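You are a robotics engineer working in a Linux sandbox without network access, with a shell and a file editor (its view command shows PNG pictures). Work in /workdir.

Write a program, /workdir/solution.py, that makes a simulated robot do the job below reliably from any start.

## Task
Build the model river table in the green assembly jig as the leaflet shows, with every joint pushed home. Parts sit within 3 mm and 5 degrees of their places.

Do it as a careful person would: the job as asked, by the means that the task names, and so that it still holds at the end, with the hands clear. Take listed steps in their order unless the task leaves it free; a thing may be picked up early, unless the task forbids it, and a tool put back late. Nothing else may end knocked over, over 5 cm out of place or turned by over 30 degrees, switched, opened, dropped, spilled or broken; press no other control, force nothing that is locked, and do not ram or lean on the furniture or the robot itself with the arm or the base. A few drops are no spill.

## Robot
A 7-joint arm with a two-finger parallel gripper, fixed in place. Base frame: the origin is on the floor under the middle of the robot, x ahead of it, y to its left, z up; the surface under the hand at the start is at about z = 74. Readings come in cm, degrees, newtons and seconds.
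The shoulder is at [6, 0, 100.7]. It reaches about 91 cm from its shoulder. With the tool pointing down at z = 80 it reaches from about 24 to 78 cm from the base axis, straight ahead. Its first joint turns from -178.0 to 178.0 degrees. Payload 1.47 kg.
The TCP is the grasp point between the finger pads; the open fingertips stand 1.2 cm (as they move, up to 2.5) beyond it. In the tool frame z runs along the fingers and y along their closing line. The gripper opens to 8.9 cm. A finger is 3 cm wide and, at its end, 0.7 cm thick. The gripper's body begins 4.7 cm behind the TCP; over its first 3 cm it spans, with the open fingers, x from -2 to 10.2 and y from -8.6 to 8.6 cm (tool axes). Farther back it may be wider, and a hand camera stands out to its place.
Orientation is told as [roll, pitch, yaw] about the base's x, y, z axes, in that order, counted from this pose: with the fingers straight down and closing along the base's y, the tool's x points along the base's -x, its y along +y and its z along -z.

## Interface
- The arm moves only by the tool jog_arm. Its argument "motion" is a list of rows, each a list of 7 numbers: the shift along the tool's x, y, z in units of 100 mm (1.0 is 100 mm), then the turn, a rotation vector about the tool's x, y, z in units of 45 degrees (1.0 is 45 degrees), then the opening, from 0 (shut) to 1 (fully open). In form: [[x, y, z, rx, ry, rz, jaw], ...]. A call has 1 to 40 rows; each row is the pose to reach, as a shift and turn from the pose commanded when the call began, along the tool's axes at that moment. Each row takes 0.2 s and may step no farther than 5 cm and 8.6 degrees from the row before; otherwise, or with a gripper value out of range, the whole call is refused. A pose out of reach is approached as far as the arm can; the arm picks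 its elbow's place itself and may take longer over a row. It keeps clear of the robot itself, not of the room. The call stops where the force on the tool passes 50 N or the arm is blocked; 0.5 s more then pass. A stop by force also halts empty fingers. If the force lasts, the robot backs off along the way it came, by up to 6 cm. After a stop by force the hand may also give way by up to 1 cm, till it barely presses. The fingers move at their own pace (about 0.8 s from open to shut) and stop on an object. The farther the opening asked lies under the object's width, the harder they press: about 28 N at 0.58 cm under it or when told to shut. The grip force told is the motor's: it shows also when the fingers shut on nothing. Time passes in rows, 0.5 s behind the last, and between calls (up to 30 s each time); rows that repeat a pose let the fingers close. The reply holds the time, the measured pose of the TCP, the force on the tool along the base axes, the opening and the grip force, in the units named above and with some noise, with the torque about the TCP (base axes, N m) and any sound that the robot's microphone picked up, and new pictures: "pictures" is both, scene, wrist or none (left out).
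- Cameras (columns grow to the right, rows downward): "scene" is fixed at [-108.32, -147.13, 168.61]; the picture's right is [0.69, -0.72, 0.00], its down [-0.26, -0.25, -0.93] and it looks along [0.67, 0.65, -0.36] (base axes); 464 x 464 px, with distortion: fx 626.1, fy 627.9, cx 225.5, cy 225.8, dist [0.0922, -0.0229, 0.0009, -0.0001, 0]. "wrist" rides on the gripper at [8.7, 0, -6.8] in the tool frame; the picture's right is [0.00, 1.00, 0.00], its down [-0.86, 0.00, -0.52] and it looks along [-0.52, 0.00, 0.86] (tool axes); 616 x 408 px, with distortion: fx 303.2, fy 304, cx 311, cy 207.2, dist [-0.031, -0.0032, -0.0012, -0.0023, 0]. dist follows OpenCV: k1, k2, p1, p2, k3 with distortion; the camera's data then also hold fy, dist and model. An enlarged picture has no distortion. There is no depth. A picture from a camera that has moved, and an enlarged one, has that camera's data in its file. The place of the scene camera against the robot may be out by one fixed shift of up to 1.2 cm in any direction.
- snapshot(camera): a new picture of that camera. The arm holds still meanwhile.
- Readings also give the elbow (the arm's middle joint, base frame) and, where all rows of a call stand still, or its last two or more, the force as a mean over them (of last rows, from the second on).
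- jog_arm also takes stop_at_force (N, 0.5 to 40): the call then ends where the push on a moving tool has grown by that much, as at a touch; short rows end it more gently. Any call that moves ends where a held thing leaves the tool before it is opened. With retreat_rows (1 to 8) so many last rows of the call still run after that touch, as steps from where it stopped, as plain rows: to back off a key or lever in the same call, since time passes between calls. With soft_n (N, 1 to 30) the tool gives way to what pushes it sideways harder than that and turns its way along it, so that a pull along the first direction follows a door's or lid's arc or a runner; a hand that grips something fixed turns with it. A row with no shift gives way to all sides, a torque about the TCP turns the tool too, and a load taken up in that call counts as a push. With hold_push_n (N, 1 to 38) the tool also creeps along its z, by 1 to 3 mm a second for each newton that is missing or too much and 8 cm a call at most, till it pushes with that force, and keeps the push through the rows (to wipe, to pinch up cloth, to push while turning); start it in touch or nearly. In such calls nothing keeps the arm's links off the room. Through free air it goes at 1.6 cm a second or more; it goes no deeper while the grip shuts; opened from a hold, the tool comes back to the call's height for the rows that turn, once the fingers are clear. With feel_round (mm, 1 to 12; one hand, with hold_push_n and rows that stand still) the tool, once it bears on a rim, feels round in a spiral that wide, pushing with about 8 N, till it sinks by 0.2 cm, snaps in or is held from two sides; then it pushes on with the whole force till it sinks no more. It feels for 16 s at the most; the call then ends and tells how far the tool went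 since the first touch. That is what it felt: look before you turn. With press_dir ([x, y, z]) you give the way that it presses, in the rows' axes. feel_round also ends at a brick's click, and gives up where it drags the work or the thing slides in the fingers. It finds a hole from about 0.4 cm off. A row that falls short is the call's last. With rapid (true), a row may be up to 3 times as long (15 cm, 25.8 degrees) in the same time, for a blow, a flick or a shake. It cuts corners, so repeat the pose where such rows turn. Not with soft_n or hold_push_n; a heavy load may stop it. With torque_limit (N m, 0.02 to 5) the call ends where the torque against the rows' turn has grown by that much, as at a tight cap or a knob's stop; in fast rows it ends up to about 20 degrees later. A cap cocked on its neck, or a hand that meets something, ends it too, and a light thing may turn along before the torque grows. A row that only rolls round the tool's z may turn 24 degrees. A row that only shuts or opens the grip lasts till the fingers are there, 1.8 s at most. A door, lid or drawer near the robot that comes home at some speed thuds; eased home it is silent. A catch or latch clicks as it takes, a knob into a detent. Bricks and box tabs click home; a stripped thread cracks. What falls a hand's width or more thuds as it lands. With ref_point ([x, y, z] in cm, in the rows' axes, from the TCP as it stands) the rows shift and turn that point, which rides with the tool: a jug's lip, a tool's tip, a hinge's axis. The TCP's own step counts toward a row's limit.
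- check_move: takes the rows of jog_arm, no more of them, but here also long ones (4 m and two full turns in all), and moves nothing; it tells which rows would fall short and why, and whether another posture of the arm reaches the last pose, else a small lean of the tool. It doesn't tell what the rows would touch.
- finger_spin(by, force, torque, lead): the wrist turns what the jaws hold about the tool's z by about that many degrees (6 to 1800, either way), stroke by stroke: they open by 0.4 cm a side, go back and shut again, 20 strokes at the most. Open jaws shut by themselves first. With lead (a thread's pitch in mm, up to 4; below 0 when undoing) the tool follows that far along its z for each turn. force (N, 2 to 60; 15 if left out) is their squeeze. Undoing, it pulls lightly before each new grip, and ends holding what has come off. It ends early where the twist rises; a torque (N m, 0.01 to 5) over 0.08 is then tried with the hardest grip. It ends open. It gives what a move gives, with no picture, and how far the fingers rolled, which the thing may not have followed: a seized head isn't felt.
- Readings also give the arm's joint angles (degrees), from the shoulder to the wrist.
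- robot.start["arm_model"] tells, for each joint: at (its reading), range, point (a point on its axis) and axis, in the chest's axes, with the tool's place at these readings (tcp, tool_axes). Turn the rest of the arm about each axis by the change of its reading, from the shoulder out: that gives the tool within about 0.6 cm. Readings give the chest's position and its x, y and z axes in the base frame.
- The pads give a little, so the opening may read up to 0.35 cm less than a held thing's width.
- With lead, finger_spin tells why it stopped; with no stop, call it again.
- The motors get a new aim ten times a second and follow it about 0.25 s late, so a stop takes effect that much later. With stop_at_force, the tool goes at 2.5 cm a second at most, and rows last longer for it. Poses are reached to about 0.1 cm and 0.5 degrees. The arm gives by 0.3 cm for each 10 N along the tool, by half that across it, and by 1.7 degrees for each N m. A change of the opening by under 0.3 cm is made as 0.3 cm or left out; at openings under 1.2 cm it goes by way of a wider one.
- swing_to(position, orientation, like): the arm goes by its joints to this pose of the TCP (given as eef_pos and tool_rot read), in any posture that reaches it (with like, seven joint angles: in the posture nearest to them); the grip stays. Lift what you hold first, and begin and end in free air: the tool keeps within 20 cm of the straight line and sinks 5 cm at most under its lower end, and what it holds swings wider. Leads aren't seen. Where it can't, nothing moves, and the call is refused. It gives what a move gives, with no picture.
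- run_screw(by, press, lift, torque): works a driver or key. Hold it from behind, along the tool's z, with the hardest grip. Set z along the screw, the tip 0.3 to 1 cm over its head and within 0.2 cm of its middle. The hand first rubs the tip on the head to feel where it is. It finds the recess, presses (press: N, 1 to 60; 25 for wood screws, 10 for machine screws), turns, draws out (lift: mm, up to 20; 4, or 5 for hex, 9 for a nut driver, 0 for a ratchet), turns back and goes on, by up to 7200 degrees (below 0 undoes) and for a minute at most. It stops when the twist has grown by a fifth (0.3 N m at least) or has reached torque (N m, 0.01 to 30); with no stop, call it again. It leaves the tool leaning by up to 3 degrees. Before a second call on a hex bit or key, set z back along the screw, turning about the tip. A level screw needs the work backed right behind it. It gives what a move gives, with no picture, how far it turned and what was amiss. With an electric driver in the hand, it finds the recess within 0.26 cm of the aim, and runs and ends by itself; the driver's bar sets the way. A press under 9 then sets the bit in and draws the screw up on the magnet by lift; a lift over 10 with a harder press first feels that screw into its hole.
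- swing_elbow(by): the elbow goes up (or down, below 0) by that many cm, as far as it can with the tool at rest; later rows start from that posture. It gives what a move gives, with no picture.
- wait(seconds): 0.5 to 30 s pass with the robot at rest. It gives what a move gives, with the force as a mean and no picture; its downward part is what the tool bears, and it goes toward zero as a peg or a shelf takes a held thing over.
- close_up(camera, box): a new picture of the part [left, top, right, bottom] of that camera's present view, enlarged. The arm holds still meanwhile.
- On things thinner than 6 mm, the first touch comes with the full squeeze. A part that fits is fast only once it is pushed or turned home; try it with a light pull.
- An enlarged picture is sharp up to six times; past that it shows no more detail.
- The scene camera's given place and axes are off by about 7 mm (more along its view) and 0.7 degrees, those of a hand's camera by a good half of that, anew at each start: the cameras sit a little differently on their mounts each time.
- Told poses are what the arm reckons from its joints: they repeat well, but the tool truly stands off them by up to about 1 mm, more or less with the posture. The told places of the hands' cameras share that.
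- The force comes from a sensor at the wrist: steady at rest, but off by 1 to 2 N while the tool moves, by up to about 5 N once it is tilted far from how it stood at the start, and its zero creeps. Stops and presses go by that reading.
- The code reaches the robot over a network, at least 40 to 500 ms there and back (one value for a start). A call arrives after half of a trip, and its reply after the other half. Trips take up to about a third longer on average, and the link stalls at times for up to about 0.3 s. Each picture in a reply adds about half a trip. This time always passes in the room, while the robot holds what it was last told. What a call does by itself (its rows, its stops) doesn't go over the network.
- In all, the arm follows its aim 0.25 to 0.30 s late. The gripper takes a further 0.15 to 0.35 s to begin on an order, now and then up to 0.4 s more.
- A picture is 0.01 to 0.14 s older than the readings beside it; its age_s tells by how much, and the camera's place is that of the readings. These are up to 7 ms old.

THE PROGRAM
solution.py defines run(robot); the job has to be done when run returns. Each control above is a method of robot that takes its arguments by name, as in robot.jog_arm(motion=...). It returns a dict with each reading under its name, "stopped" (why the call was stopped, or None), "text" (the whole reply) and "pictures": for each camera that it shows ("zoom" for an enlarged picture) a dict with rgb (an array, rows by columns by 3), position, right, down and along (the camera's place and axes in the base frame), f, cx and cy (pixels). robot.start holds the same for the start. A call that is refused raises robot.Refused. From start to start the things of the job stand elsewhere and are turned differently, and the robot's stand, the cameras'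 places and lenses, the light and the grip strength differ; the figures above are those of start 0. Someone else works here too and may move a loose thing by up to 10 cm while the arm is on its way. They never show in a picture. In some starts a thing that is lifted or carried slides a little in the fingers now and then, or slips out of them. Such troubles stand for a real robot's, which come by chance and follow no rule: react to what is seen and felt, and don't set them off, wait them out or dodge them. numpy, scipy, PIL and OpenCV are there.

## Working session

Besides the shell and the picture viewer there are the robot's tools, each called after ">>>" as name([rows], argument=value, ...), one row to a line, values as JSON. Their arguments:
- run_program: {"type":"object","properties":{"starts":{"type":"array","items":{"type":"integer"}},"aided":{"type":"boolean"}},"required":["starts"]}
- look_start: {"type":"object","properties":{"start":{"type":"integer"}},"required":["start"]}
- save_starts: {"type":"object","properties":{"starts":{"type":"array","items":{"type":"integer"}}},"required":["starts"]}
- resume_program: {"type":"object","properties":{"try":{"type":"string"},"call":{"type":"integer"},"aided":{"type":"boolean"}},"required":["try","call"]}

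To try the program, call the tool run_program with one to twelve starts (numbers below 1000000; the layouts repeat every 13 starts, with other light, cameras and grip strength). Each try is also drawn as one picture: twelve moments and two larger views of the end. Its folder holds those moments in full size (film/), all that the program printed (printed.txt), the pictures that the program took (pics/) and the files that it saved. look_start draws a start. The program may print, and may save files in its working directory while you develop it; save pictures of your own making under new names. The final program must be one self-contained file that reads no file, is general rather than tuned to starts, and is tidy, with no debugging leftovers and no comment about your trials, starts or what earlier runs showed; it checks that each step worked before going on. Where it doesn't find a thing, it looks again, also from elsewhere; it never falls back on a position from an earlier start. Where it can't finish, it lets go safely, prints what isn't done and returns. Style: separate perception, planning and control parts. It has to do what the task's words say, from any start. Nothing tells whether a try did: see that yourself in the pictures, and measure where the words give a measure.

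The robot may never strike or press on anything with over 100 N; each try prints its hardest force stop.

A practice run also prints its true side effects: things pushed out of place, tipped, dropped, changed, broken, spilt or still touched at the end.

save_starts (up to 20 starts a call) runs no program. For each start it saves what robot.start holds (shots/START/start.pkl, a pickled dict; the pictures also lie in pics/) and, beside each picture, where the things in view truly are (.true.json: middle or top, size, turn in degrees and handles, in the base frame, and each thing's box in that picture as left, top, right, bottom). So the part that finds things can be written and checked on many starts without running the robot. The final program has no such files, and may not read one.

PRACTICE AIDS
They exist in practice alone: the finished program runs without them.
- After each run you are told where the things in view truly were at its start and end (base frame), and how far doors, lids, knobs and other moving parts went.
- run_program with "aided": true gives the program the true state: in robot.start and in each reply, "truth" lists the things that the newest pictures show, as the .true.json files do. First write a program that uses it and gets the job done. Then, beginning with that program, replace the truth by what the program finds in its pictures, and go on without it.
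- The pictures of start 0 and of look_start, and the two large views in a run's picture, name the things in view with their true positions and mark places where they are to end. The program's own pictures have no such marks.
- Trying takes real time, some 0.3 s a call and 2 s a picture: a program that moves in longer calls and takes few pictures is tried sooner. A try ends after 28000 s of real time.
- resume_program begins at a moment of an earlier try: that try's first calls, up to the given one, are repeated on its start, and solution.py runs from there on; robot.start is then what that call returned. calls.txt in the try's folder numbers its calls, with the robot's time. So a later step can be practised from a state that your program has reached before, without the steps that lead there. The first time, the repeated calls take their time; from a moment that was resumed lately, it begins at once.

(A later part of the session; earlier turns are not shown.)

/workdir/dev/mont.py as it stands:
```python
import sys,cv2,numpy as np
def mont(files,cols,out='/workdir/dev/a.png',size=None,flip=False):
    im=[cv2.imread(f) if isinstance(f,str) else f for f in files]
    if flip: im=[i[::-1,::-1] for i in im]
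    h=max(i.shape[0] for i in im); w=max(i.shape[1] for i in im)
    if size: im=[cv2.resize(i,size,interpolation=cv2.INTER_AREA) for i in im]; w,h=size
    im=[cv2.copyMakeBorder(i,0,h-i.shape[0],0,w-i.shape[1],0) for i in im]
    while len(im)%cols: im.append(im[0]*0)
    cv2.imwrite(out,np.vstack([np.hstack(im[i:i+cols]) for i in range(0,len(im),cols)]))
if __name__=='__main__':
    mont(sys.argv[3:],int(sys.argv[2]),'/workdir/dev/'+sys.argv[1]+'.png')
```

```bash
cd /workdir; cat src/20_vision.py src/25_detect.py
```

```text
# ======================================================================================
# Perception
# ======================================================================================

def told_pose(picture):
    u, _, vt = np.linalg.svd(np.c_[picture["right"], picture["down"], picture["along"]])
    return make_pose(picture["position"], u @ vt)


class Shot:
    """One picture of the hand camera. `told` is its reported pose, `mount` that on the tool, `mount_error` the correction."""

    def __init__(self, picture, mount_error, gap, mount=CAMERA_MOUNT, enlarged=False):
        self.told = told_pose(picture)
        self.pose = self.told @ mount_error
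        self.tool = self.told @ invert(mount)
        self.rgb = np.asarray(picture["rgb"])
        self.focal = np.array([picture["f"], picture.get("fy", picture["f"])], float)
        self.middle = np.array([picture["cx"], picture["cy"]], float)
        self.distortion = list(picture.get("dist", ()))
        self.enlarged = enlarged
        self.fingers = finger_boxes(gap).grown(0.08).at(self.tool)
        self._blurred = {}

    @property
    def eye(self):
        return self.pose[:3, 3]

    def project(self, points):
        """Pixel coordinates and depths of points."""
        local = (points - self.eye) @ self.pose[:3, :3]
        depth = np.maximum(local[..., 2], 1e-3)
        x, y = np.clip(local[..., 0] / depth, -1.6, 1.6), np.clip(local[..., 1] / depth, -1.6, 1.6)
        if self.distortion:
            k1, k2, p1, p2, k3 = self.distortion
            r2 = x * x + y * y
            gain = 1 + r2 * (k1 + r2 * (k2 + r2 * k3))
            x, y = (x * gain + 2 * p1 * x * y + p2 * (r2 + 2 * x * x),
                    y * gain + p1 * (r2 + 2 * y * y) + 2 * p2 * x * y)
        return np.stack([x, y], axis=-1) * self.focal + self.middle, depth

    def covers(self, pixels, border=3):
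        height, width = self.rgb.shape[:2]
        return ((pixels > border) & (pixels < [width - 1 - border, height - 1 - border])).all(-1)

    def sees(self, points):
        seen = self.covers(self.project(points)[0])
        seen[seen] = ~self.fingers.hide(self.eye, points[seen])
        return seen

    def depths(self, boxes):
        """For each pixel, the depth at which the boxes are met."""
        height, width = self.rgb.shape[:2]
        pixels = np.stack(np.meshgrid(np.arange(0.5, width, 2), np.arange(0.5, height, 2)), axis=-1)
        flat = cv2.undistortPoints(((pixels - self.middle) / self.focal).reshape(-1, 1, 2), np.eye(3), np.array(self.distortion or [0.0] * 5))
        hits = boxes.first_hit(self.eye, np.c_[flat[:, 0], np.ones(len(flat))] @ self.pose[:3, :3].T)
        return cv2.resize(np.minimum(hits, 1e3).reshape(pixels.shape[:2]).astype(np.float32), (width, height), interpolation=cv2.INTER_NEAREST)

    def log_image(self, blur):
        blur = round(blur * 2) / 2
        if blur not in self._blurred:
            self._blurred[blur] = cv2.GaussianBlur(np.log(self.rgb.astype(np.float32) + 25), (0, 0), blur)
        return self._blurred[blur]

    def colours(self):
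        """Log of red over green, of blue over green, and of green."""
        logs = np.log(cv2.GaussianBlur(self.rgb.astype(np.float32), (0, 0), 0.8) + 4)
        return np.dstack([logs[..., 0] - logs[..., 1], logs[..., 2] - logs[..., 1], logs[..., 1]])


def sample(image, pixels):
    """Bilinear values of an image at an array of pixel coordinates."""
    grid = pixels.reshape(len(pixels), -1, 2).astype(np.float32)
    values = cv2.remap(image, grid, None, cv2.INTER_LINEAR, borderMode=cv2.BORDER_REPLICATE)
    return values.reshape(pixels.shape[:-1] + image.shape[2:])


class EdgeMatches(NamedTuple):
    """For each model edge point, the nearest steps in the picture across that edge."""
    points: np.ndarray
    offsets: np.ndarray         # cm, at the point's distance
    strengths: np.ndarray       # 0 to 1
    slopes: np.ndarray          # change of the offset with the six numbers of the pose
    pixel: np.ndarray           # cm per pixel


def match_edges(shape, pose, about, shot, visible, reach):
    points, tangents = shape.points[visible], shape.tangents[visible]
    pixels, depth = shot.project(carry(pose, points))
    ahead = shot.project(carry(pose, points + 0.01 * tangents))[0] - pixels
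    pixel = depth / shot.focal[0]
    along = unit(ahead)
    across = along[:, ::-1] * [1, -1]
    step = np.maximum(0.7, reach / pixel / 16)
    image = shot.log_image(max(1.0, 0.8 * np.median(step)))
    grid = (pixels[:, None, None] + step[:, None, None, None]
            * (np.arange(-18, 19)[:, None, None] * across[:, None, None] + 1.5 * np.arange(-2, 3)[:, None] * along[:, None, None]))
    values = sample(image, grid)
    profile = values.mean(2)
    rise = np.linalg.norm(profile[:, 2:] - profile[:, :-2], axis=2)
    drift = np.linalg.norm(values[:, 1:-1, 4] - values[:, 1:-1, 0], axis=2) / 3
    before, here, after = rise[:, :-2], rise[:, 1:-1], rise[:, 2:]
    contrast = np.maximum(here - 1.5 * drift[:, 1:-1] - 0.012, 0)
    strength = contrast / (contrast + 0.05) * (here >= before) * (here > after) * shot.covers(grid[:, 2:-2, 2], 1)
    place = np.arange(-16, 17) + np.clip(0.5 * (after - before) / (2 * here - before - after + 1e-9), -0.5, 0.5)
    best = np.argsort(-strength, axis=1)[:, :5]
    slopes = np.empty((len(points), 6))
    for k, nudge in enumerate(np.eye(6) * 0.01):
        moved = shot.project(carry(pose @ about @ pose_of(nudge) @ invert(about), points))[0]
        slopes[:, k] = ((moved - pixels) * across).sum(1) * pixel / 0.01
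    usable = np.linalg.norm(ahead, axis=1) * pixel > 0.003
    offsets = np.take_along_axis(place, best, 1) * (step * pixel)[:, None]
    return EdgeMatches(points[usable], offsets[usable], np.take_along_axis(strength, best, 1)[usable],
                       slopes[usable], pixel[usable])


@dataclass
class Fit:
    pose: np.ndarray
    support: float = 0.0        # the share of the visible edges that the pictures show
    weakest: float = 0.0        # the same for the edges that fix the pose's worst backed direction
    seen: float = 0.0           # cm of visible edge
    spread: np.ndarray = None   # standard deviations of the six numbers of the pose

    @property
    def sound(self):
        return self.support > 0.45 and self.weakest > 0.16


def in_sight(eye, points, occluders):
    """Which of the points none of the (shape, pose) pairs hides from the eye."""
    visible = np.ones(len(points), bool)
    for shape, pose in occluders:
        back = invert(pose)
        visible[visible] = ~shape.hide(carry(back, eye), carry(back, points[visible]))
    return visible


def visible_edges(shape, pose, shot, occluders):
    points = carry(pose, shape.points)
    visible = shot.sees(points)
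    visible[visible] = in_sight(shot.eye, points[visible], [(shape, pose)] + list(occluders))
    return visible


def align(matches, trust, prior, strayed, starts, widths):
    """The change of pose that lays most edge points on a step in the picture, and its certainty."""
    changes = np.array(starts)
    for width in widths:
        errors = matches.offsets - (changes @ matches.slopes.T)[..., None]
        likely = matches.strengths * np.exp(-0.5 * errors ** 2 / (width ** 2 + (0.6 * matches.pixel[:, None]) ** 2))
        total = likely.sum(2) + 0.15
        normals = (matches.slopes.T * (trust * (1 - 0.15 / total))[:, None]) @ matches.slopes + prior
        pulls = (trust * (likely * errors).sum(2) / total) @ matches.slopes - (strayed + changes) @ prior
        changes = changes + np.linalg.solve(normals, pulls[..., None])[..., 0]
    merits = (np.log(total) @ (trust * (width ** 2 + (0.6 * matches.pixel) ** 2))
              - 0.5 * np.einsum("ki,ij,kj->k", strayed + changes, prior, strayed + changes))
    return changes[merits.argmax()], normals[merits.argmax()]


def fit_pose(shape, guess, shots, leeway, reach, occluders=(), about=None, start=None):
    """Lays the shape's edges on those of the pictures.

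    `leeway` gives how far each of the six numbers of the pose may be off, in the frame `about`
    (by default at the shape's centre); `reach` how far an edge may lie from where the search starts.
    """
    about = shift(*shape.centre) if about is None else about
    pose, prior = guess if start is None else start, np.diag(1 / np.square(leeway))
    reaches = [reach]
    while reaches[-1] > 0.2:
        reaches.append(max(0.2, reaches[-1] / 2.5))
    for level in reaches + [0.08]:
        found = []
        for shot in shots:
            visible = visible_edges(shape, pose, shot, occluders)
            if visible.sum() >= 8:
                found.append(match_edges(shape, pose, about, shot, visible, level))
        if not sum(len(matches.pixel) for matches in found):
            return Fit(guess, spread=np.array(leeway, float))
        matches = EdgeMatches(*(np.concatenate(column) for column in zip(*found)))
        strayed = twist_of(invert(guess @ about) @ pose @ about)
        trust = shape.spacing / (0.035 ** 2 + (0.6 * matches.pixel) ** 2)
        change, normal = align(matches, trust, prior, strayed, [np.zeros(6)], np.geomspace(0.6 * level, 0.15 * level, 12))
        if level == reaches[-1]:
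            variances, directions = np.linalg.eigh(np.linalg.inv(matches.slopes.T @ matches.slopes / len(trust) / 0.04 ** 2 + prior))
            starts = change + RESTARTS @ (directions * np.sqrt(variances)).T
            change, normal = align(matches, trust, prior, strayed, starts, np.geomspace(0.03, 0.012, 8))
        pose = pose @ about @ pose_of(change) @ invert(about)
    close = np.abs(matches.offsets - (matches.slopes @ change)[:, None]) < np.maximum(0.03, 0.9 * matches.pixel[:, None])
    shown = np.minimum((matches.strengths * close).max(1) / 0.4, 1)
    expected, confirmed = ((matches.slopes.T * (trust * weight)) @ matches.slopes + prior for weight in (1.0, shown))
    weakest = np.linalg.eigvals(np.linalg.solve(expected, confirmed)).real.min()
    return Fit(pose, shown.mean(), weakest, len(trust) * shape.spacing, np.sqrt(np.diag(np.linalg.inv(normal))))


RESTARTS = np.r_[np.zeros((1, 6)), 1.3 * np.eye(6), -1.3 * np.eye(6), 0.7 * np.random.default_rng(0).normal(size=(12, 6))]


# Each material's tint against the grey bench (log red/green, log blue/green), and its scatter.
TINTS = {"bench": (0.0, 0.0, 0.05), "green": (-0.12, -0.115, 0.055), "cherry": (0.39, -0.28, 0.09),
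         "maple": (0.09, -0.17, 0.075), "oak": (0.15, -0.23, 0.06), "padauk": (0.66, -0.24, 0.14),
         "walnut": (0.26, -0.16, 0.105), "resin": (-0.42, 0.42, 0.33), "paper": (0.0, 0.0, 0.12)}


def bench_tint(shot):
    """The commonest nearly grey colour of a picture taken over the bench."""
    colours = shot.colours().reshape(-1, 3)
    tints = colours[(np.abs(colours[:, :2]) < 0.2).all(1) & (np.abs(colours[:, 2] - np.log(135)) < 0.3), :2]
    tint = np.median(tints, axis=0)
    for radius in (0.1, 0.05, 0.03):
        tint = np.median(tints[np.linalg.norm(tints - tint, axis=1) < radius], axis=0)
    return tint


def likeness(shot, material, tint):
    """For each pixel, from 0 to 1, how much it looks like the material."""
    colours = shot.colours()
    *wanted, scatter = TINTS[material]
    score = np.exp(-(np.square(colours[..., :2] - tint - wanted).sum(2) / scatter ** 2) ** 2 / 8)
    if material == "paper":
        score = cv2.morphologyEx(score * np.clip((colours[..., 2] - np.log(120)) / 0.6, 0, 1), cv2.MORPH_CLOSE, np.ones((5, 5)))
    return score.astype(np.float32)


def kinship(shot, material, tint):
    """For each pixel, from 0 to 1, whether it could be the material in any light: wood is warm, resin blue."""
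    colours = shot.colours()
    warmth = (colours[..., 0] - colours[..., 1] - tint[0] + tint[1]) * np.sign(np.subtract(*TINTS[material][:2]))
    return np.clip((warmth - 0.08) / 0.1, 0, 1).astype(np.float32)


class PlanView:
    """Pictures laid onto level planes over a square of the bench."""
    CELL = 0.3

    def __init__(self, shots, tint, middle, half):
        self.shots, self.tint = shots, tint
        self.origin = np.asarray(middle[:2]) - half
        steps = np.arange(0, 2 * half, self.CELL)
        self.grid = np.stack(np.meshgrid(steps, steps), axis=-1) + self.origin

    def cells(self, points):
        return (points[..., :2] - self.origin) / self.CELL

    def layer(self, material, height):
        """The likeness to the material at this height, steep and near views counting most."""
        points = np.dstack([self.grid, np.full(self.grid.shape[:2], height)])
        total, weights = np.zeros(points.shape[:2]), np.full(points.shape[:2], 1e-9)
        for shot in self.shots:
            coarse = points[::4, ::4]
            seen = shot.sees(coarse.reshape(-1, 3)).reshape(coarse.shape[:2])
            seen = np.kron(ndimage.binary_erosion(seen, border_value=1), np.ones((4, 4)))[:len(points), :len(points)]
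            weight = seen * ((shot.eye[2] - height) / np.linalg.norm(points - shot.eye, axis=2)) ** 12
            total += weight * sample(likeness(shot, material, self.tint), shot.project(points)[0])
            weights += weight
        return (total / weights).astype(np.float32)

    @classmethod
    def outline(cls, pieces, half):
        """The pieces seen from above, in a square picture about their origin."""
        mask = np.zeros((2 * half + 1, 2 * half + 1), np.uint8)
        for piece in pieces:
            corners = np.round((piece[:, :2] / cls.CELL + half) * 16).astype(np.int32)
            cv2.fillConvexPoly(mask, cv2.convexHull(corners), 1, shift=4)
        return mask

    def matches(self, kind, known, count):
        """The best places for a thing that stands upright on the bench, apart from the known things."""
        shape = kind.shape
        rest = shift(z=BENCH - shape.vertices[:, 2].min())
        layer = self.layer(kind.material, BENCH + min(shape.size[2], 1.6))
        for corners in Boxes.joined(thing.boxes for thing in known if thing.kind not in (LEAFLET, LEG, WEDGE)).corners().reshape(-1, 8, 3):
            cv2.fillConvexPoly(layer, cv2.convexHull(self.cells(corners).round().astype(np.int32)), 0)
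        radius = np.linalg.norm(shape.vertices[:, :2], axis=1).max()
        half = int(radius / self.CELL) + 5
        best, best_angle = np.zeros_like(layer), np.zeros_like(layer)
        for angle in np.arange(0, 180 if kind.symmetric else 360, min(10, 50 / radius)):
            inside = self.outline([carry(turn(z=angle), piece) for piece in shape.pieces], half)
            ring = cv2.dilate(inside, np.ones((7, 7))) - cv2.dilate(inside, np.ones((3, 3)))
            score = cv2.filter2D(layer, -1, inside / inside.sum() - ring / ring.sum(), borderType=cv2.BORDER_CONSTANT)
            best_angle[score > best] = angle
            best = np.maximum(best, score)
        found = []
        while len(found) < count and best.max() > 0.18:
            row, column = np.unravel_index(best.argmax(), best.shape)
            found.append((best.max(), shift(*self.grid[row, column]) @ turn(z=best_angle[row, column]) @ rest))
            cv2.circle(best, (int(column), int(row)), int(max(2.0, 0.25 * radius) / self.CELL), 0, -1)
        return found


class SpaceView:
    """Cells of the space over a square of the bench, each with how surely something unknown of one material fills it."""

    def __init__(self, shots, tint, material, known, possible, middle, half, cell):
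        self.cell, self.origin = cell, np.r_[middle[:2] - half, BENCH - cell / 2]
        across, up = np.arange(0, 2 * half, cell), np.arange(0, 28, cell)
        self.grid = np.stack(np.meshgrid(across, across, up, indexing="ij"), axis=-1) + self.origin
        twins = [thing for thing in known if np.allclose(TINTS[thing.kind.material][:2], TINTS[material][:2], atol=min(0.3, 2.2 * TINTS[material][2]))]
        solid = [thing.boxes for thing in known if thing.kind is not LEAFLET]
        views, empty, strange = np.zeros((3,) + self.grid.shape[:3], np.float32)
        for shot in shots:
            unexplained = shot.depths(Boxes.joined(thing.boxes for thing in twins).grown(0.25)) > 500
            maps = np.dstack([shot.depths(Boxes.joined([shot.fingers] + solid)),
                              cv2.dilate(kinship(shot, material, tint), np.ones((2, 2))),
                              cv2.dilate(likeness(shot, material, tint), np.ones((3, 3))) * unexplained])
            for k, slab in enumerate(self.grid):
                pixels, depth = shot.project(slab)
                farthest, akin, like = sample(maps, pixels).transpose(2, 0, 1)
                seen = shot.covers(pixels) & (depth < farthest + 0.3)
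                views[k] += seen
                empty[k] += seen * (1 - akin)
                strange[k] += seen * like
        self.filled = np.exp(-1.2 * empty) * (0.3 + 0.7 * np.minimum(1, strange / np.maximum(2.5, 0.6 * views)))
        self.filled *= np.array([possible(slab) & (slab[..., 2] > BENCH) for slab in self.grid])

    def clear(self, point, radius):
        self.filled *= np.linalg.norm(self.grid - point, axis=-1) > radius

    def places(self, shape, count=120):
        """Poses in which the shape covers the filled cells well, with their scores; the best first."""
        random = np.random.default_rng(0)
        filling = shape.filling(150, random) - shape.centre
        seeds, filled = self.grid[self.filled > 0.7], ndimage.gaussian_filter(self.filled, 0.6)

        def scores(centres, rotations):
            cells = (centres[:, None] + filling @ rotations.transpose(0, 2, 1) - self.origin) / self.cell
            return ndimage.map_coordinates(filled, cells.transpose(2, 0, 1), order=1).mean(1)
        if len(seeds) < 3:
            return []
        centres = random.choice(seeds, 80 * count)
        rotations = Rotation.from_quat(random.normal(size=(len(centres), 4))).as_matrix()
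        best = scores(centres, rotations)
        kept = np.argsort(-best)[:count]
        centres, rotations, best = centres[kept], rotations[kept], best[kept]
        for scale in np.geomspace(2.0, 0.15, 400):
            steps = scale * random.normal(size=(count, 6)) * (random.random((count, 6)) < 0.4)
            moved = centres + np.einsum("nij,nj->ni", rotations, steps[:, :3])
            turned = rotations @ Rotation.from_rotvec(steps[:, 3:] / shape.size.max() * 2).as_matrix()
            tried = scores(moved, turned)
            better = tried > best
            centres[better], rotations[better], best[better] = moved[better], turned[better], tried[better]
        return [(best[k], make_pose(centres[k], rotations[k]) @ shift(*-shape.centre)) for k in np.argsort(-best)]


def nearest_shots(shots, point, count):
    seeing = [shot for shot in shots if shot.sees(point[None])[0]]
    return sorted(seeing, key=lambda shot: np.linalg.norm(shot.eye - point))[:count]
```

```bash
cd /workdir; cat dev/show.py | head -60; cat dev/x_state.py dev/x_dev.py; cd dev; python3 show.py 038_start31 2 5; ls ../runs/038_start31 | head -30; cat ../runs/038_start31/calls.txt | sed -n 138,153p | cut -c1-200
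```

```text
# show.py RUN COLS k[:i,j]... [-n no overlay] [-w wide only]
from lib import *
def load_k(run,k):
    d=undump(glob.glob(f'/workdir/runs/{run}/k{int(k):03d}_*')[0])
    if isinstance(d['shots'],int): d['shots']=undump(glob.glob(f"/workdir/runs/{run}/k{d['shots']:03d}_*")[0])['shots']
    return d
if __name__=='__main__':
    run,cols=sys.argv[1],int(sys.argv[2]); ims=[]
    for a in sys.argv[3:]:
        if a[0]=='-': continue
        k,_,idx=a.partition(':'); d=load_k(run,k); t=d['thing']
        shots=[d['shots'][int(i)] for i in idx.split(',')] if idx else [s for s in d['shots'] if not('-w' in sys.argv and s.enlarged)]
        for s in shots: ims.append(draw(s,[] if '-n' in sys.argv else [(t.kind.shape,d['pose'])],occluding(d['world'].others(t),t)))
    mont(ims,cols)


import pickle, os, sys, time, traceback, types
np.set_printoptions(precision=2, suppress=True, linewidth=200)
KINDS = {k.name: k for k in (FOOT, RAIL, LEG, STRETCHER, WEDGE, BEARER, WALNUT, RIVER, JIG, HOLDER, LEAFLET)}
_G = globals()
class _P(pickle.Pickler):
    def persistent_id(self, o):
        if isinstance(o, Kind): return ('kind', o.name)
        if o is getattr(self, 'robot', self): return ('robot',)
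        if isinstance(o, type) and _G.get(o.__name__) is o and o.__module__ == _G['__name__']: return ('class', o.__name__)
        if isinstance(o, Step): return ('step', self.steps.index(o))
        if isinstance(o, dict) and 'eef_pos' in o: return ('reading', [(k, v) for k, v in o.items() if k in ('eef_pos', 'tool_rot', 'finger_gap', 'time_s', 'contact_force')])
        if isinstance(o, Shot): return ('shot', {k: v for k, v in vars(o).items() if k != '_blurred'})
class _U(pickle.Unpickler):
    def persistent_load(self, i):
        if i[0] == 'shot':
            s = Shot.__new__(Shot); s.__dict__.update(i[1]); s._blurred = {}; return s
        return {'kind': lambda: KINDS[i[1]], 'robot': lambda: self.robot, 'class': lambda: _G[i[1]], 'step': lambda: self.steps[i[1]], 'reading': lambda: dict(i[1])}[i[0]]()
def dump(obj, f, world, robot=None):
    with open(f, 'wb') as h:
        p = _P(h); p.steps = world.steps
        if robot is not None: p.robot = robot
        p.dump(obj)
def undump(f, robot=None):
    u = _U(open(f, 'rb')); u.robot = robot; u.steps = leaflet_steps(); return u.load()
_N = [0, 0]
import builtins
def print(*a, **k):
    if __name__ not in ('lib', '__main__'):
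        with open('log.txt', 'a') as h: builtins.print(*a, **k, file=h)
        if not str(a[0]).startswith(('Setback', 'The table', 'Not done', 'cpu', 'RESULT')): return
    builtins.print(*a, **k)
def log(*a):
    print(*[round(float(x), 2) if isinstance(x, (float, np.floating)) else x for x in a])
def keep(tag, thing, world, shots, fit):
    _N[0] += 1
    if tag == 'inspect' and shots is _LAST[0]: shots = _LAST[1]
    else: _LAST[:] = [shots, _N[0]]
    dump(dict(thing=thing, pose=fit.pose, world=world, shots=shots), f'k{_N[0]:03d}_{tag}_{thing.kind.name.replace(" ", "")}.pkl', world)
    print(f'[k{_N[0]}]', end=' ')
_LAST = [None, 0]
_CALLS = [0]
class Counting:
    def __init__(self, robot): self._r = robot
    def __getattr__(self, n):
        v = getattr(self._r, n)
        if n in ('jog_arm', 'swing_to', 'close_up', 'snapshot', 'check_move', 'wait'):
            def f(**k):
                r = v(**k)
                _CALLS[0] += 1
                return r
            return f
        return v
def checkpoint(job):
    dump(job, f'c{_CALLS[0]:04d}.pkl', job.world, job.hand.arm.robot)
    print(f'[c{_CALLS[0]}]')
RESUME = None
_run, _Job = run, Job
def run(robot):
    global Job
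    robot = Counting(robot)
    if RESUME:
        job = undump(RESUME, robot); job.hand.arm.reading = robot.start; _CALLS[0] = int(RESUME[-8:-4])
        def Job(robot):
            global Job
            Job = _Job
            return job
    _Job.SETBACKS = 4
    _run(robot)
    import resource; print('cpu', round(time.process_time()), 'MB', resource.getrusage(0).ru_maxrss//1024)
c0090.pkl
c0138.pkl
c0151.pkl
c0404.pkl
c0641.pkl
c0883.pkl
calls.txt
film
film.png
k001_sight_foot.pkl
k002_hold_foot.pkl
k003_hold_foot.pkl
k004_inspect_foot.pkl
k005_sight_leg.pkl
k006_search_leg.pkl
k007_search_leg.pkl
k008_search_leg.pkl
k009_search_leg.pkl
k010_search_leg.pkl
k011_search_leg.pkl
k012_search_leg.pkl
k013_search_leg.pkl
k014_search_leg.pkl
k015_search_leg.pkl
k016_search_leg.pkl
k017_found_leg.pkl
k018_search_leg.pkl
k019_search_leg.pkl
k020_search_leg.pkl
k021_search_leg.pkl
138 223.3 s close_up
139 256.6 s jog_arm
140 257.8 s swing_to
141 259.2 s jog_arm
142 260.6 s jog_arm
143 261.0 s close_up
144 261.3 s close_up
145 264.5 s jog_arm
146 265.7 s jog_arm
147 267.6 s jog_arm
148 269.1 s jog_arm
149 271.5 s jog_arm
150 272.9 s jog_arm
151 274.6 s jog_arm
152 278.2 s jog_arm
153 281.7 s jog_arm
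```

View /workdir/dev/a.png

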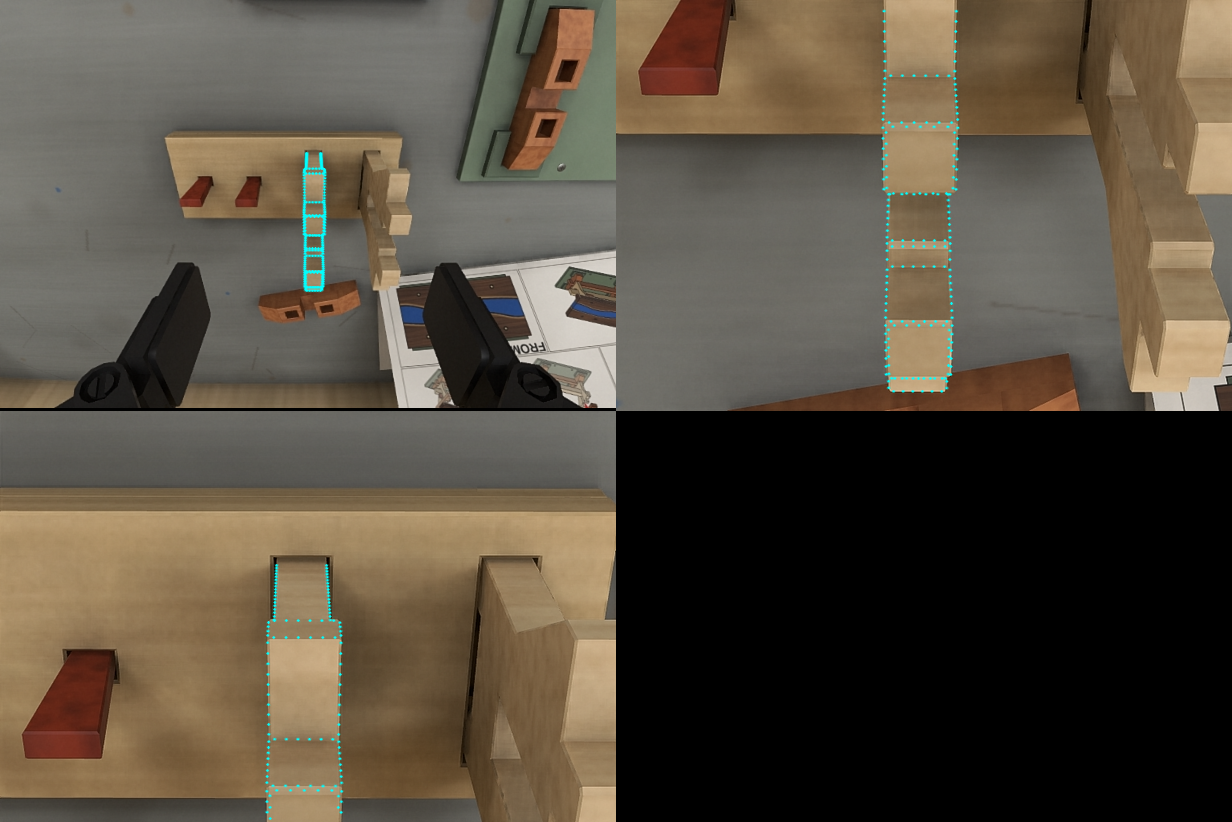

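```bash
cd /workdir; cat dev/lib.py | head -70; ls runs/038_start31/pics | sed -n 150,200p | tr '\n' ' '
```

```text
import glob,sys,pickle,time
sys.path.insert(0,'/workdir/dev')
exec(''.join(open(f).read() for f in sorted(glob.glob('/workdir/src/[0-9]*.py'))+['/workdir/dev/x_state.py']))
from mont import mont
np.set_printoptions(precision=3,suppress=True,linewidth=160)
X11=pose_of([0.189,0.375,-0.101,0.3,-0.11,-0.222])
def pk(f): return list(pickle.load(open(f,'rb'))['pictures'].values())[0]
def LS(n,ids,run='007_start11'): return [Shot(pk(f'/workdir/runs/{run}/{n}_{i}.pkl'),X11,8.88) for i in ids]
def draw(shot,items,occ=(),sc=1):
    im=np.ascontiguousarray(cv2.resize(shot.rgb[...,::-1],None,fx=sc,fy=sc,interpolation=cv2.INTER_CUBIC))
    for shape,pose in items:
        v=visible_edges(shape,pose,shot,occ)
        for p in shot.project(carry(pose,shape.points[v]))[0]:
            cv2.circle(im,tuple(int(round(x)) for x in ((p+.5)*sc-.5)*16),12,(255,255,0),-1,cv2.LINE_AA,4)
    return im
def edge_report(shape,pose,shots,occ=(),sym=True):
    rows={}
    for shot in shots:
        v=visible_edges(shape,pose,shot,occ)
        if v.sum()<8: continue
        m=match_edges(shape,pose,np.eye(4),shot,v,0.08)
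        tan={tuple(p):t for p,t in zip(shape.points,shape.tangents)}
        for p,o,s,sl in zip(m.points,m.offsets,m.strengths,m.slopes):
            t=tan[tuple(p)]; ax=np.argmax(np.abs(t))
            if abs(t[ax])<0.999: key=('slant',)
            else: key=('xyz'[ax],)+tuple(np.round(np.abs(np.delete(p,ax)),2))
            k=np.argmin(np.abs(o)+10*(s<0.2))
            sg=np.sign(p+1e-9)
            if s[k]>0.2 and abs(o[k])<0.12: rows.setdefault(key,[]).append((*(sl[:3]*sg),o[k]))
    for k,r in sorted(rows.items(),key=str):
        r=np.array(r)
        if len(r)>6:
            d=np.linalg.solve(r[:,:3].T@r[:,:3]+0.03*len(r)*np.eye(3),r[:,:3].T@r[:,3])
            print('   ',k[0],np.array(k[1:]),len(r),d, ' <<<' if np.abs(d).max()>0.015 else '')
def survey_shots(s,run='010',X=np.eye(4)):
    d=pickle.load(open(f'/workdir/runs/{run}_start{s}/survey.pkl','rb'))
    out=[]
    for r in d['views']:
        out.append(Shot(r['pictures']['wrist'],X,r['finger_gap']))
    th={}
    for r in [d['start']]+d['views']:
        for t in r['truth']: th[(t['name'],tuple(t['centre']))]=t
    return out,list(th.values())
KINDS = {k.name: k for k in (FOOT, RAIL, LEG, STRETCHER, WEDGE, BEARER, WALNUT, RIVER, JIG, HOLDER, LEAFLET)}
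def load_world(s):
    w=World(); w.things=[Thing(KINDS[n],p) for n,p in pickle.load(open(f'/workdir/dev/world{s}.pkl','rb'))]
    for t in w.things:
        z={JIG:74.9,LEG:74.8,WEDGE:74.8}.get(t.kind,74)
        t.pose=shift(*t.pose[:2,3],z)@turn(z=heading(t.pose[:3,0]))
    w.jig=w.things[0]; w.jig.seat=w.jig.pose
    k=Kinematics(pickle.load(open(f'/workdir/shots/{s}/start.pkl','rb')))
    return w,Planner(k,w)
def load_keep(f):
    d=pickle.load(open(f,'rb')); shots=[]
    for p in d['shots']:
        s=Shot.__new__(Shot); s.__dict__.update(p); s.fingers=Boxes(**p['fingers']); s._blurred={}; shots.append(s)
    d['shots']=shots; d['kind']=KINDS[d['kind']]; d['others']=[Thing(KINDS[n],p,seat=q) for n,p,q in d['others']]
    return d

NAMES={'table foot':FOOT,'table leg':LEG,'tusk wedge':WEDGE,'top bearer':BEARER,'walnut top half':WALNUT,'foot rail':RAIL,'slotted stretcher':STRETCHER,'resin river':RIVER,'slotted block':HOLDER}
def true_world(s):
    if s==12:
        import glob
        j=undump(sorted(glob.glob('/workdir/runs/029_start12/c*.pkl'))[0]); w=World(); w.things=[Thing(t.kind,t.pose) for t in j.world.things]; w.jig=w.things[0]; w.jig.seat=w.jig.pose; w.set_bounds()
        return w,Planner(j.planner.kinematics,w)
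    w,pl=load_world(s); tr=survey_shots(s)[1]; ds=[]
    for t in w.things:
        c=[np.array(x['centre'][:2])-t.middle[:2] for x in tr if NAMES.get(x['name']) is t.kind]
        if c:
            d=min(c,key=np.linalg.norm); t.pose=shift(*d)@t.pose; ds.append(d)
219_wrist.png 221_wrist.json 221_wrist.png 223_wrist.json 223_wrist.png 225_wrist.json 225_wrist.png 228_wrist.json 228_wrist.png 230_wrist.json 230_wrist.png 232_wrist.json 232_wrist.png 234_wrist.json 234_wrist.png 236_wrist.json 236_wrist.png 238_wrist.json 238_wrist.png 245_wrist.json 245_wrist.png 250_wrist.json 250_wrist.png 257_wrist.json 257_wrist.png 262_wrist.json 262_wrist.png 266_wrist.json 266_wrist.png 276_wrist.json 276_wrist.png 280_wrist.json 280_wrist.png 286_wrist.json 286_wrist.png 291_wrist.json 291_wrist.png 295_wrist.json 295_wrist.png 300_wrist.json 300_wrist.png 309_wrist.json 309_wrist.png 313_wrist.json 313_wrist.png 317_wrist.json 317_wrist.png 322_wrist.json 322_wrist.png 327_wrist.json 327_wrist.png 
```

```bash
cd /workdir/dev; python3 show.py 038_start31 3 6 7:0,2,4
```

```text
(no output)
```

View /workdir/dev/a.png

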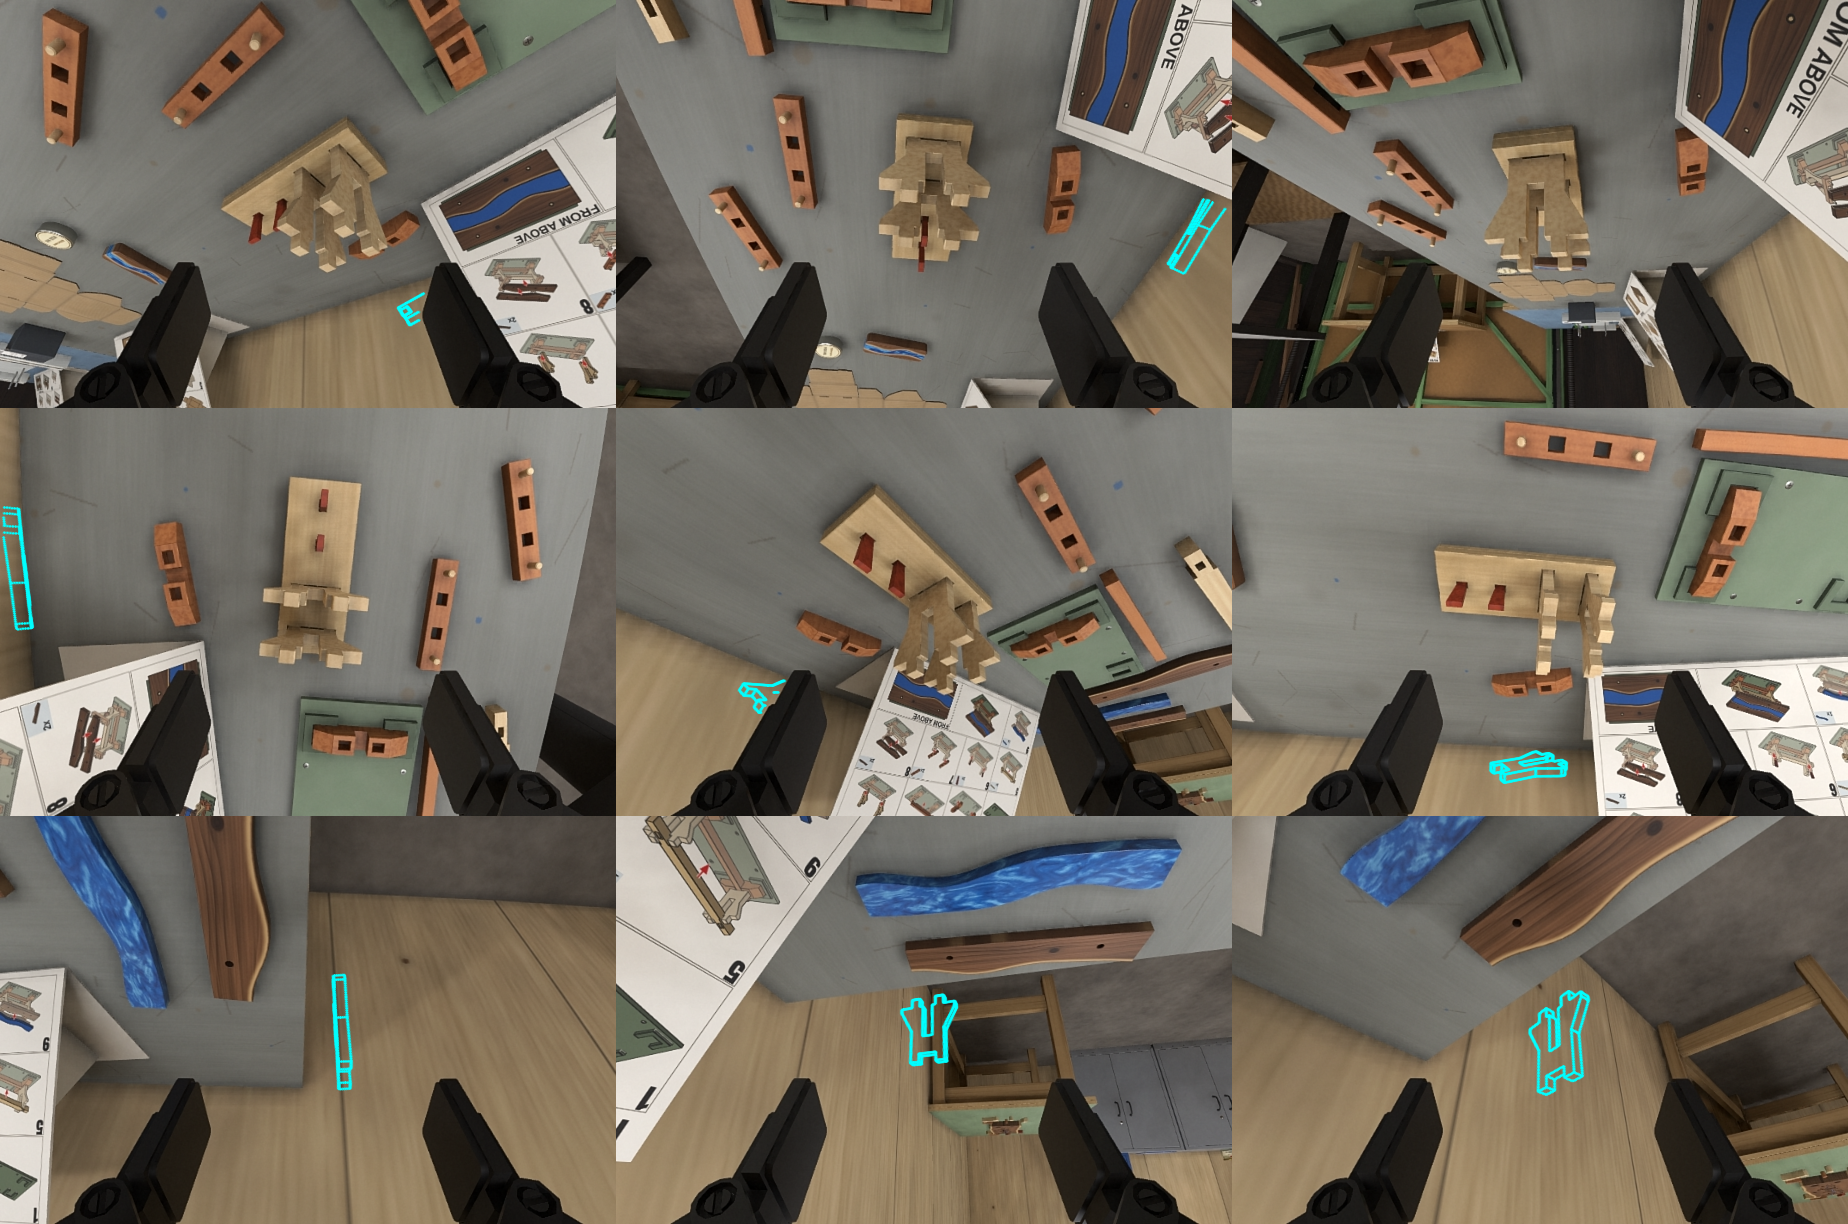

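```bash
cd /workdir; awk '/step 6 wedge/{p=1} p' runs/038_start37/log.txt | grep -v '^loose' | cut -c1-200 | head -120
```

```text
==== step 6 wedge t 785.7
[k42] sight wedge [ 0.11  0.1  -0.    0.04 -0.01 -0.03] 0.87 0.79
at grip wedge 0.0 2.3 True [ 0.01 -0.03 -0.01  0.04  0.11  0.  ] 0.71 0.33 [ 0.02  0.04 -0.04  0.32  0.02  0.09]
shut 0.67 0.7 27.3 [0.1, -0.4, -0.1]
[k43] hold [-0.01 -0.01 -0.01  0.02 -0.02  0.02] 0.74 0.54
[k44] hold [-0.08 -0.01  0.1   0.02 -0.57  0.02] 0.85 0.77
trim [0.04 0.03 0.08 0.05 0.03 0.03 0.06 0.06 0.04 0.04 0.03 0.04 0.03]
wedge over -0.08 0 [  10.58    0.14    8.28   -6.3    -0.27 -179.66] [0.0, -0.2, 0.1]
wedge down True [  10.59    0.17    5.3    -6.3    -0.27 -179.66] [-0.1, -0.2, 0.2]
doubt wedge [ 0.21 -0.15  0.57  0.03  1.17  0.63] 0.45 0.28 26.3 [0.03 0.04 0.03 0.95 0.91 1.2 ]
[k45] inspect wedge [-0.24  0.17  0.57  0.02 -1.38  0.53] 0.64 0.42 46.5 0.03
stopped: stopped in row 21: the force on the tool changed by as much as was asked; the commanded pose now lies on the row's line, as far along as the tool got 0.4 0.32 [0.1, -0.6, 0.1] 0.0
pressed 0.57 -0.12 [0.1, -0.6, 0.1]
doubt wedge [ 0.17 -0.18  0.42 -0.38  1.55  0.97] 0.54 0.35 25.4 [0.03 0.04 0.03 0.93 0.87 1.18]
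[k46] inspect wedge [-0.21  0.17  0.42  0.36 -1.54  1.06] 0.59 0.41 46.9 0.03
stopped: stopped in row 19: the force on the tool changed by as much as was asked; the commanded pose now lies on the row's line, as far along as the tool got 0.29 0.22 [-0.4, -0.5, 0.5] 0.0
pressed 0.43 -0.1 [-0.4, -0.5, 0.5]
doubt wedge [ 0.14 -0.18  0.29 -0.31  1.37  1.27] 0.56 0.35 24.7 [0.03 0.04 0.03 0.95 0.9  1.17]
[k47] inspect wedge [-0.18  0.18  0.28  0.07 -1.53  0.46] 0.63 0.5 46.4 0.03
Setback: the wedge is not in its seat.
[c689]
[k48] inspect foot [ 0.02  0.06 -0.01  0.13 -0.2   0.26] 0.73 0.65 111.2 0.01
[k49] inspect foot [-0.05  0.04 -0.    0.05  0.03  0.1 ] 0.8 0.74 114.8 0.01
[k50] inspect foot rail [-0.01  0.07  0.01  0.29  0.06  0.06] 0.71 0.54 255.0 0.01
[k51] inspect leg [ 0.05  0.1   0.    0.09 -0.11  0.63] 0.71 0.64 220.8 0.01
[k52] inspect leg [-0.09  0.04  0.02 -0.07  0.06  0.12] 0.65 0.58 222.2 0.01
[k53] inspect stretcher [0.   0.1  0.02 0.84 0.08 0.18] 0.73 0.52 258.0 0.01
[c720]
==== relocate wedge t 1064.5
[k54] sight wedge [ 0.14 -0.23  0.57 -5.93  0.08  0.11] 0.5 0.24
clasp 0.0 3.15 [-0.  0. -1.] [ 0.   -0.15  4.02]
at grip wedge 0.0 3.15 True [ 0.03  0.   -0.03 -0.01 -0.1  -0.06] 0.5 0.07 [ 0.05 -0.09 -0.01  0.   -0.09  0.01]
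Setback: the fingers missed the wedge.
[c735]
[k55] search wedge 6 [np.float32(0.86)] [0.52 0.48]
[k56] found [ 57.31 -34.37  77.26   0.52   0.65 -92.11] [-0.01 -0.    1.  ] 0.71 0.59
[c787]
==== relocate wedge t 1215.5
[k57] sight wedge [ 0.01  0.07 -0.01  0.73 -0.08  1.23] 0.74 0.54
clasp 0.0 3.15 [ 0.    0.01 -1.  ] [0.01 0.02 4.  ]
at grip wedge 0.0 3.15 True [ 0.03  0.01 -0.02  0.05  0.1   0.02] 0.97 0.93 [ 0.04  0.12 -0.04  0.29 -0.08  0.2 ]
shut 1.68 1.35 25.7 [-0.3, -0.7, 0.0]
[k58] hold [-0.36 -0.02  0.14  0.12 -2.2  -0.27] 0.81 0.19
spot [ 30.99 -37.5   74.     0.     0.   -60.63]
[k59] hold [-0.    0.01  0.   -0.01  0.   -0.04] 0.8 0.67
[c812]
==== relocate wedge t 1272.1
[k60] sight wedge [-0.02 -0.21 -0.36  2.74  0.05  0.11] 0.93 0.21
clasp 0.0 3.15 [-0.  0. -1.] [0.   0.07 4.01]
at grip wedge 0.0 3.15 True [-0.04  0.04 -0.02  0.15  0.    0.08] 0.93 0.26 [ 0.    0.08  0.07 -0.12  0.03  0.02]
shut 1.63 1.35 26.2 [-0.2, -0.9, -0.4]
[k61] hold [ 0.2  -0.05 -0.3  -0.06  1.92 -0.15] 0.88 0.82
spot [ 30.99 -37.5   74.     0.     0.   -60.42]
[k62] hold [-0.    0.01 -0.   -0.01 -0.    0.01] 0.87 0.83
stopped: stopped in row 12: the force on the tool changed by as much as was asked; the commanded pose now lies on the row's line, as far along as the tool got 0.1 0.14 [-0.1, -0.7, 0.3] 1.63
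[c839]
==== relocate wedge t 1320.4
[k63] sight wedge [-0.07  0.36 -0.34  2.94  0.03 -0.22] 0.93 0.17
clasp 0.0 3.15 [-0.  0. -1.] [0.   0.07 4.01]
at grip wedge 0.0 3.15 True [-0.02 -0.01  0.02  0.24  0.1  -0.14] 0.93 0.26 [ 0.03  0.08  0.06 -0.18 -0.07  0.01]
shut 1.63 1.35 26.4 [-0.4, -0.7, -0.2]
[k64] hold [-0.01  0.   -0.19  0.06 -0.    0.02] 0.71 0.63
spot [ 30.99 -37.5   74.     0.     0.   -60.61]
[k65] hold [ 0.17  0.06 -0.05  0.08  2.33  0.09] 0.88 0.79
stopped: stopped in row 12: the force on the tool changed by as much as was asked; the commanded pose now lies on the row's line, as far along as the tool got 0.04 0.19 [-0.1, -0.6, 0.2] 1.63
[c867]
==== relocate wedge t 1369.0
[k66] sight wedge [ 0.02  0.32 -0.33  2.93 -0.   -0.02] 0.93 0.25
clasp 0.0 3.15 [ 0. -0. -1.] [-0.    0.07  4.01]
at grip wedge 0.0 3.15 True [ 0.02  0.02 -0.04  0.1  -0.2  -0.13] 0.93 0.26 [ 0.03  0.09  0.04 -0.07  0.05  0.01]
shut 1.63 1.35 25.9 [-0.2, -0.6, 0.3]
[k67] hold [ 0.1   0.09 -0.44  0.09  2.5   0.07] 0.91 0.83
spot [ 30.99 -37.5   74.     0.     0.   -60.76]
[k68] hold [ 0.    0.   -0.    0.05  0.   -0.01] 0.91 0.88
[c893]
==== relocate wedge t 1414.3
[k69] sight wedge [ 0.04  0.25 -0.33  2.94 -0.01  0.21] 0.93 0.16
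Setback: the wedge is not where it was.
[c899]
[k70] search wedge 6 [np.float32(0.74)] [0.56 0.56 0.52 0.52 0.43 0.42]
[k71] found [ 30.93 -37.62  76.59  -0.01  -0.   -56.58] [ 0. -0.  1.] 0.64 0.35
[c938]
==== relocate wedge t 1501.2
[k72] sight wedge [-0.08  0.37 -0.33  2.91  0.17 -2.53] 0.92 0.22
clasp 0.0 3.15 [-0.  0. -1.] [0.   0.07 4.01]
at grip wedge 0.0 3.15 True [-0.02  0.04 -0.01  0.02 -0.2  -0.11] 0.89 0.26 [ 0.07  0.09  0.07 -0.2  -0.07 -0.04]
shut 1.68 1.35 26.2 [-0.2, -0.8, -0.3]
[k73] hold [-0.02  0.01 -0.18  0.03 -0.01  0.04] 0.7 0.6
spot [ 30.99 -37.5   74.     0.     0.   -59.18]
[k74] hold [-0.01  0.01  0.   -0.   -0.01  0.01] 0.67 0.57
[c966]
==== relocate wedge t 1552.1
[k75] sight wedge [-0.02  0.   -0.36  2.73  0.06 -0.77] 0.93 0.28
clasp 0.0 3.15 [-0.  0. -1.] [0.   0.07 4.01]
at grip wedge 0.0 3.15 True [ 0.02  0.01  0.02  0.18  0.1  -0.26] 0.93 0.26 [ 0.03  0.12  0.07 -0.19 -0.02 -0.04]
shut 1.63 1.35 25.5 [-0.3, -0.7, 0.0]
[k76] hold [ 0.19  0.07 -0.32  0.12  1.77  0.14] 0.87 0.76
spot [ 30.99 -37.5   74.     0.     0.   -60.11]
[k77] hold [0.   0.   0.   0.04 0.   0.01] 0.88 0.83
[c993]
==== relocate wedge t 1597.5
[k78] sight wedge [ 0.09  0.3  -0.32  2.93 -0.   -0.18] 0.93 0.22
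Setback: the wedge can't be brought to where it can be taken.
[c1000]
Not done: fitting a wedge, fitting a wedge, fitting a bearer, fitting a bearer, fitting a walnut half, fitting a walnut half, fitting a river
cpu 244 MB 345
```

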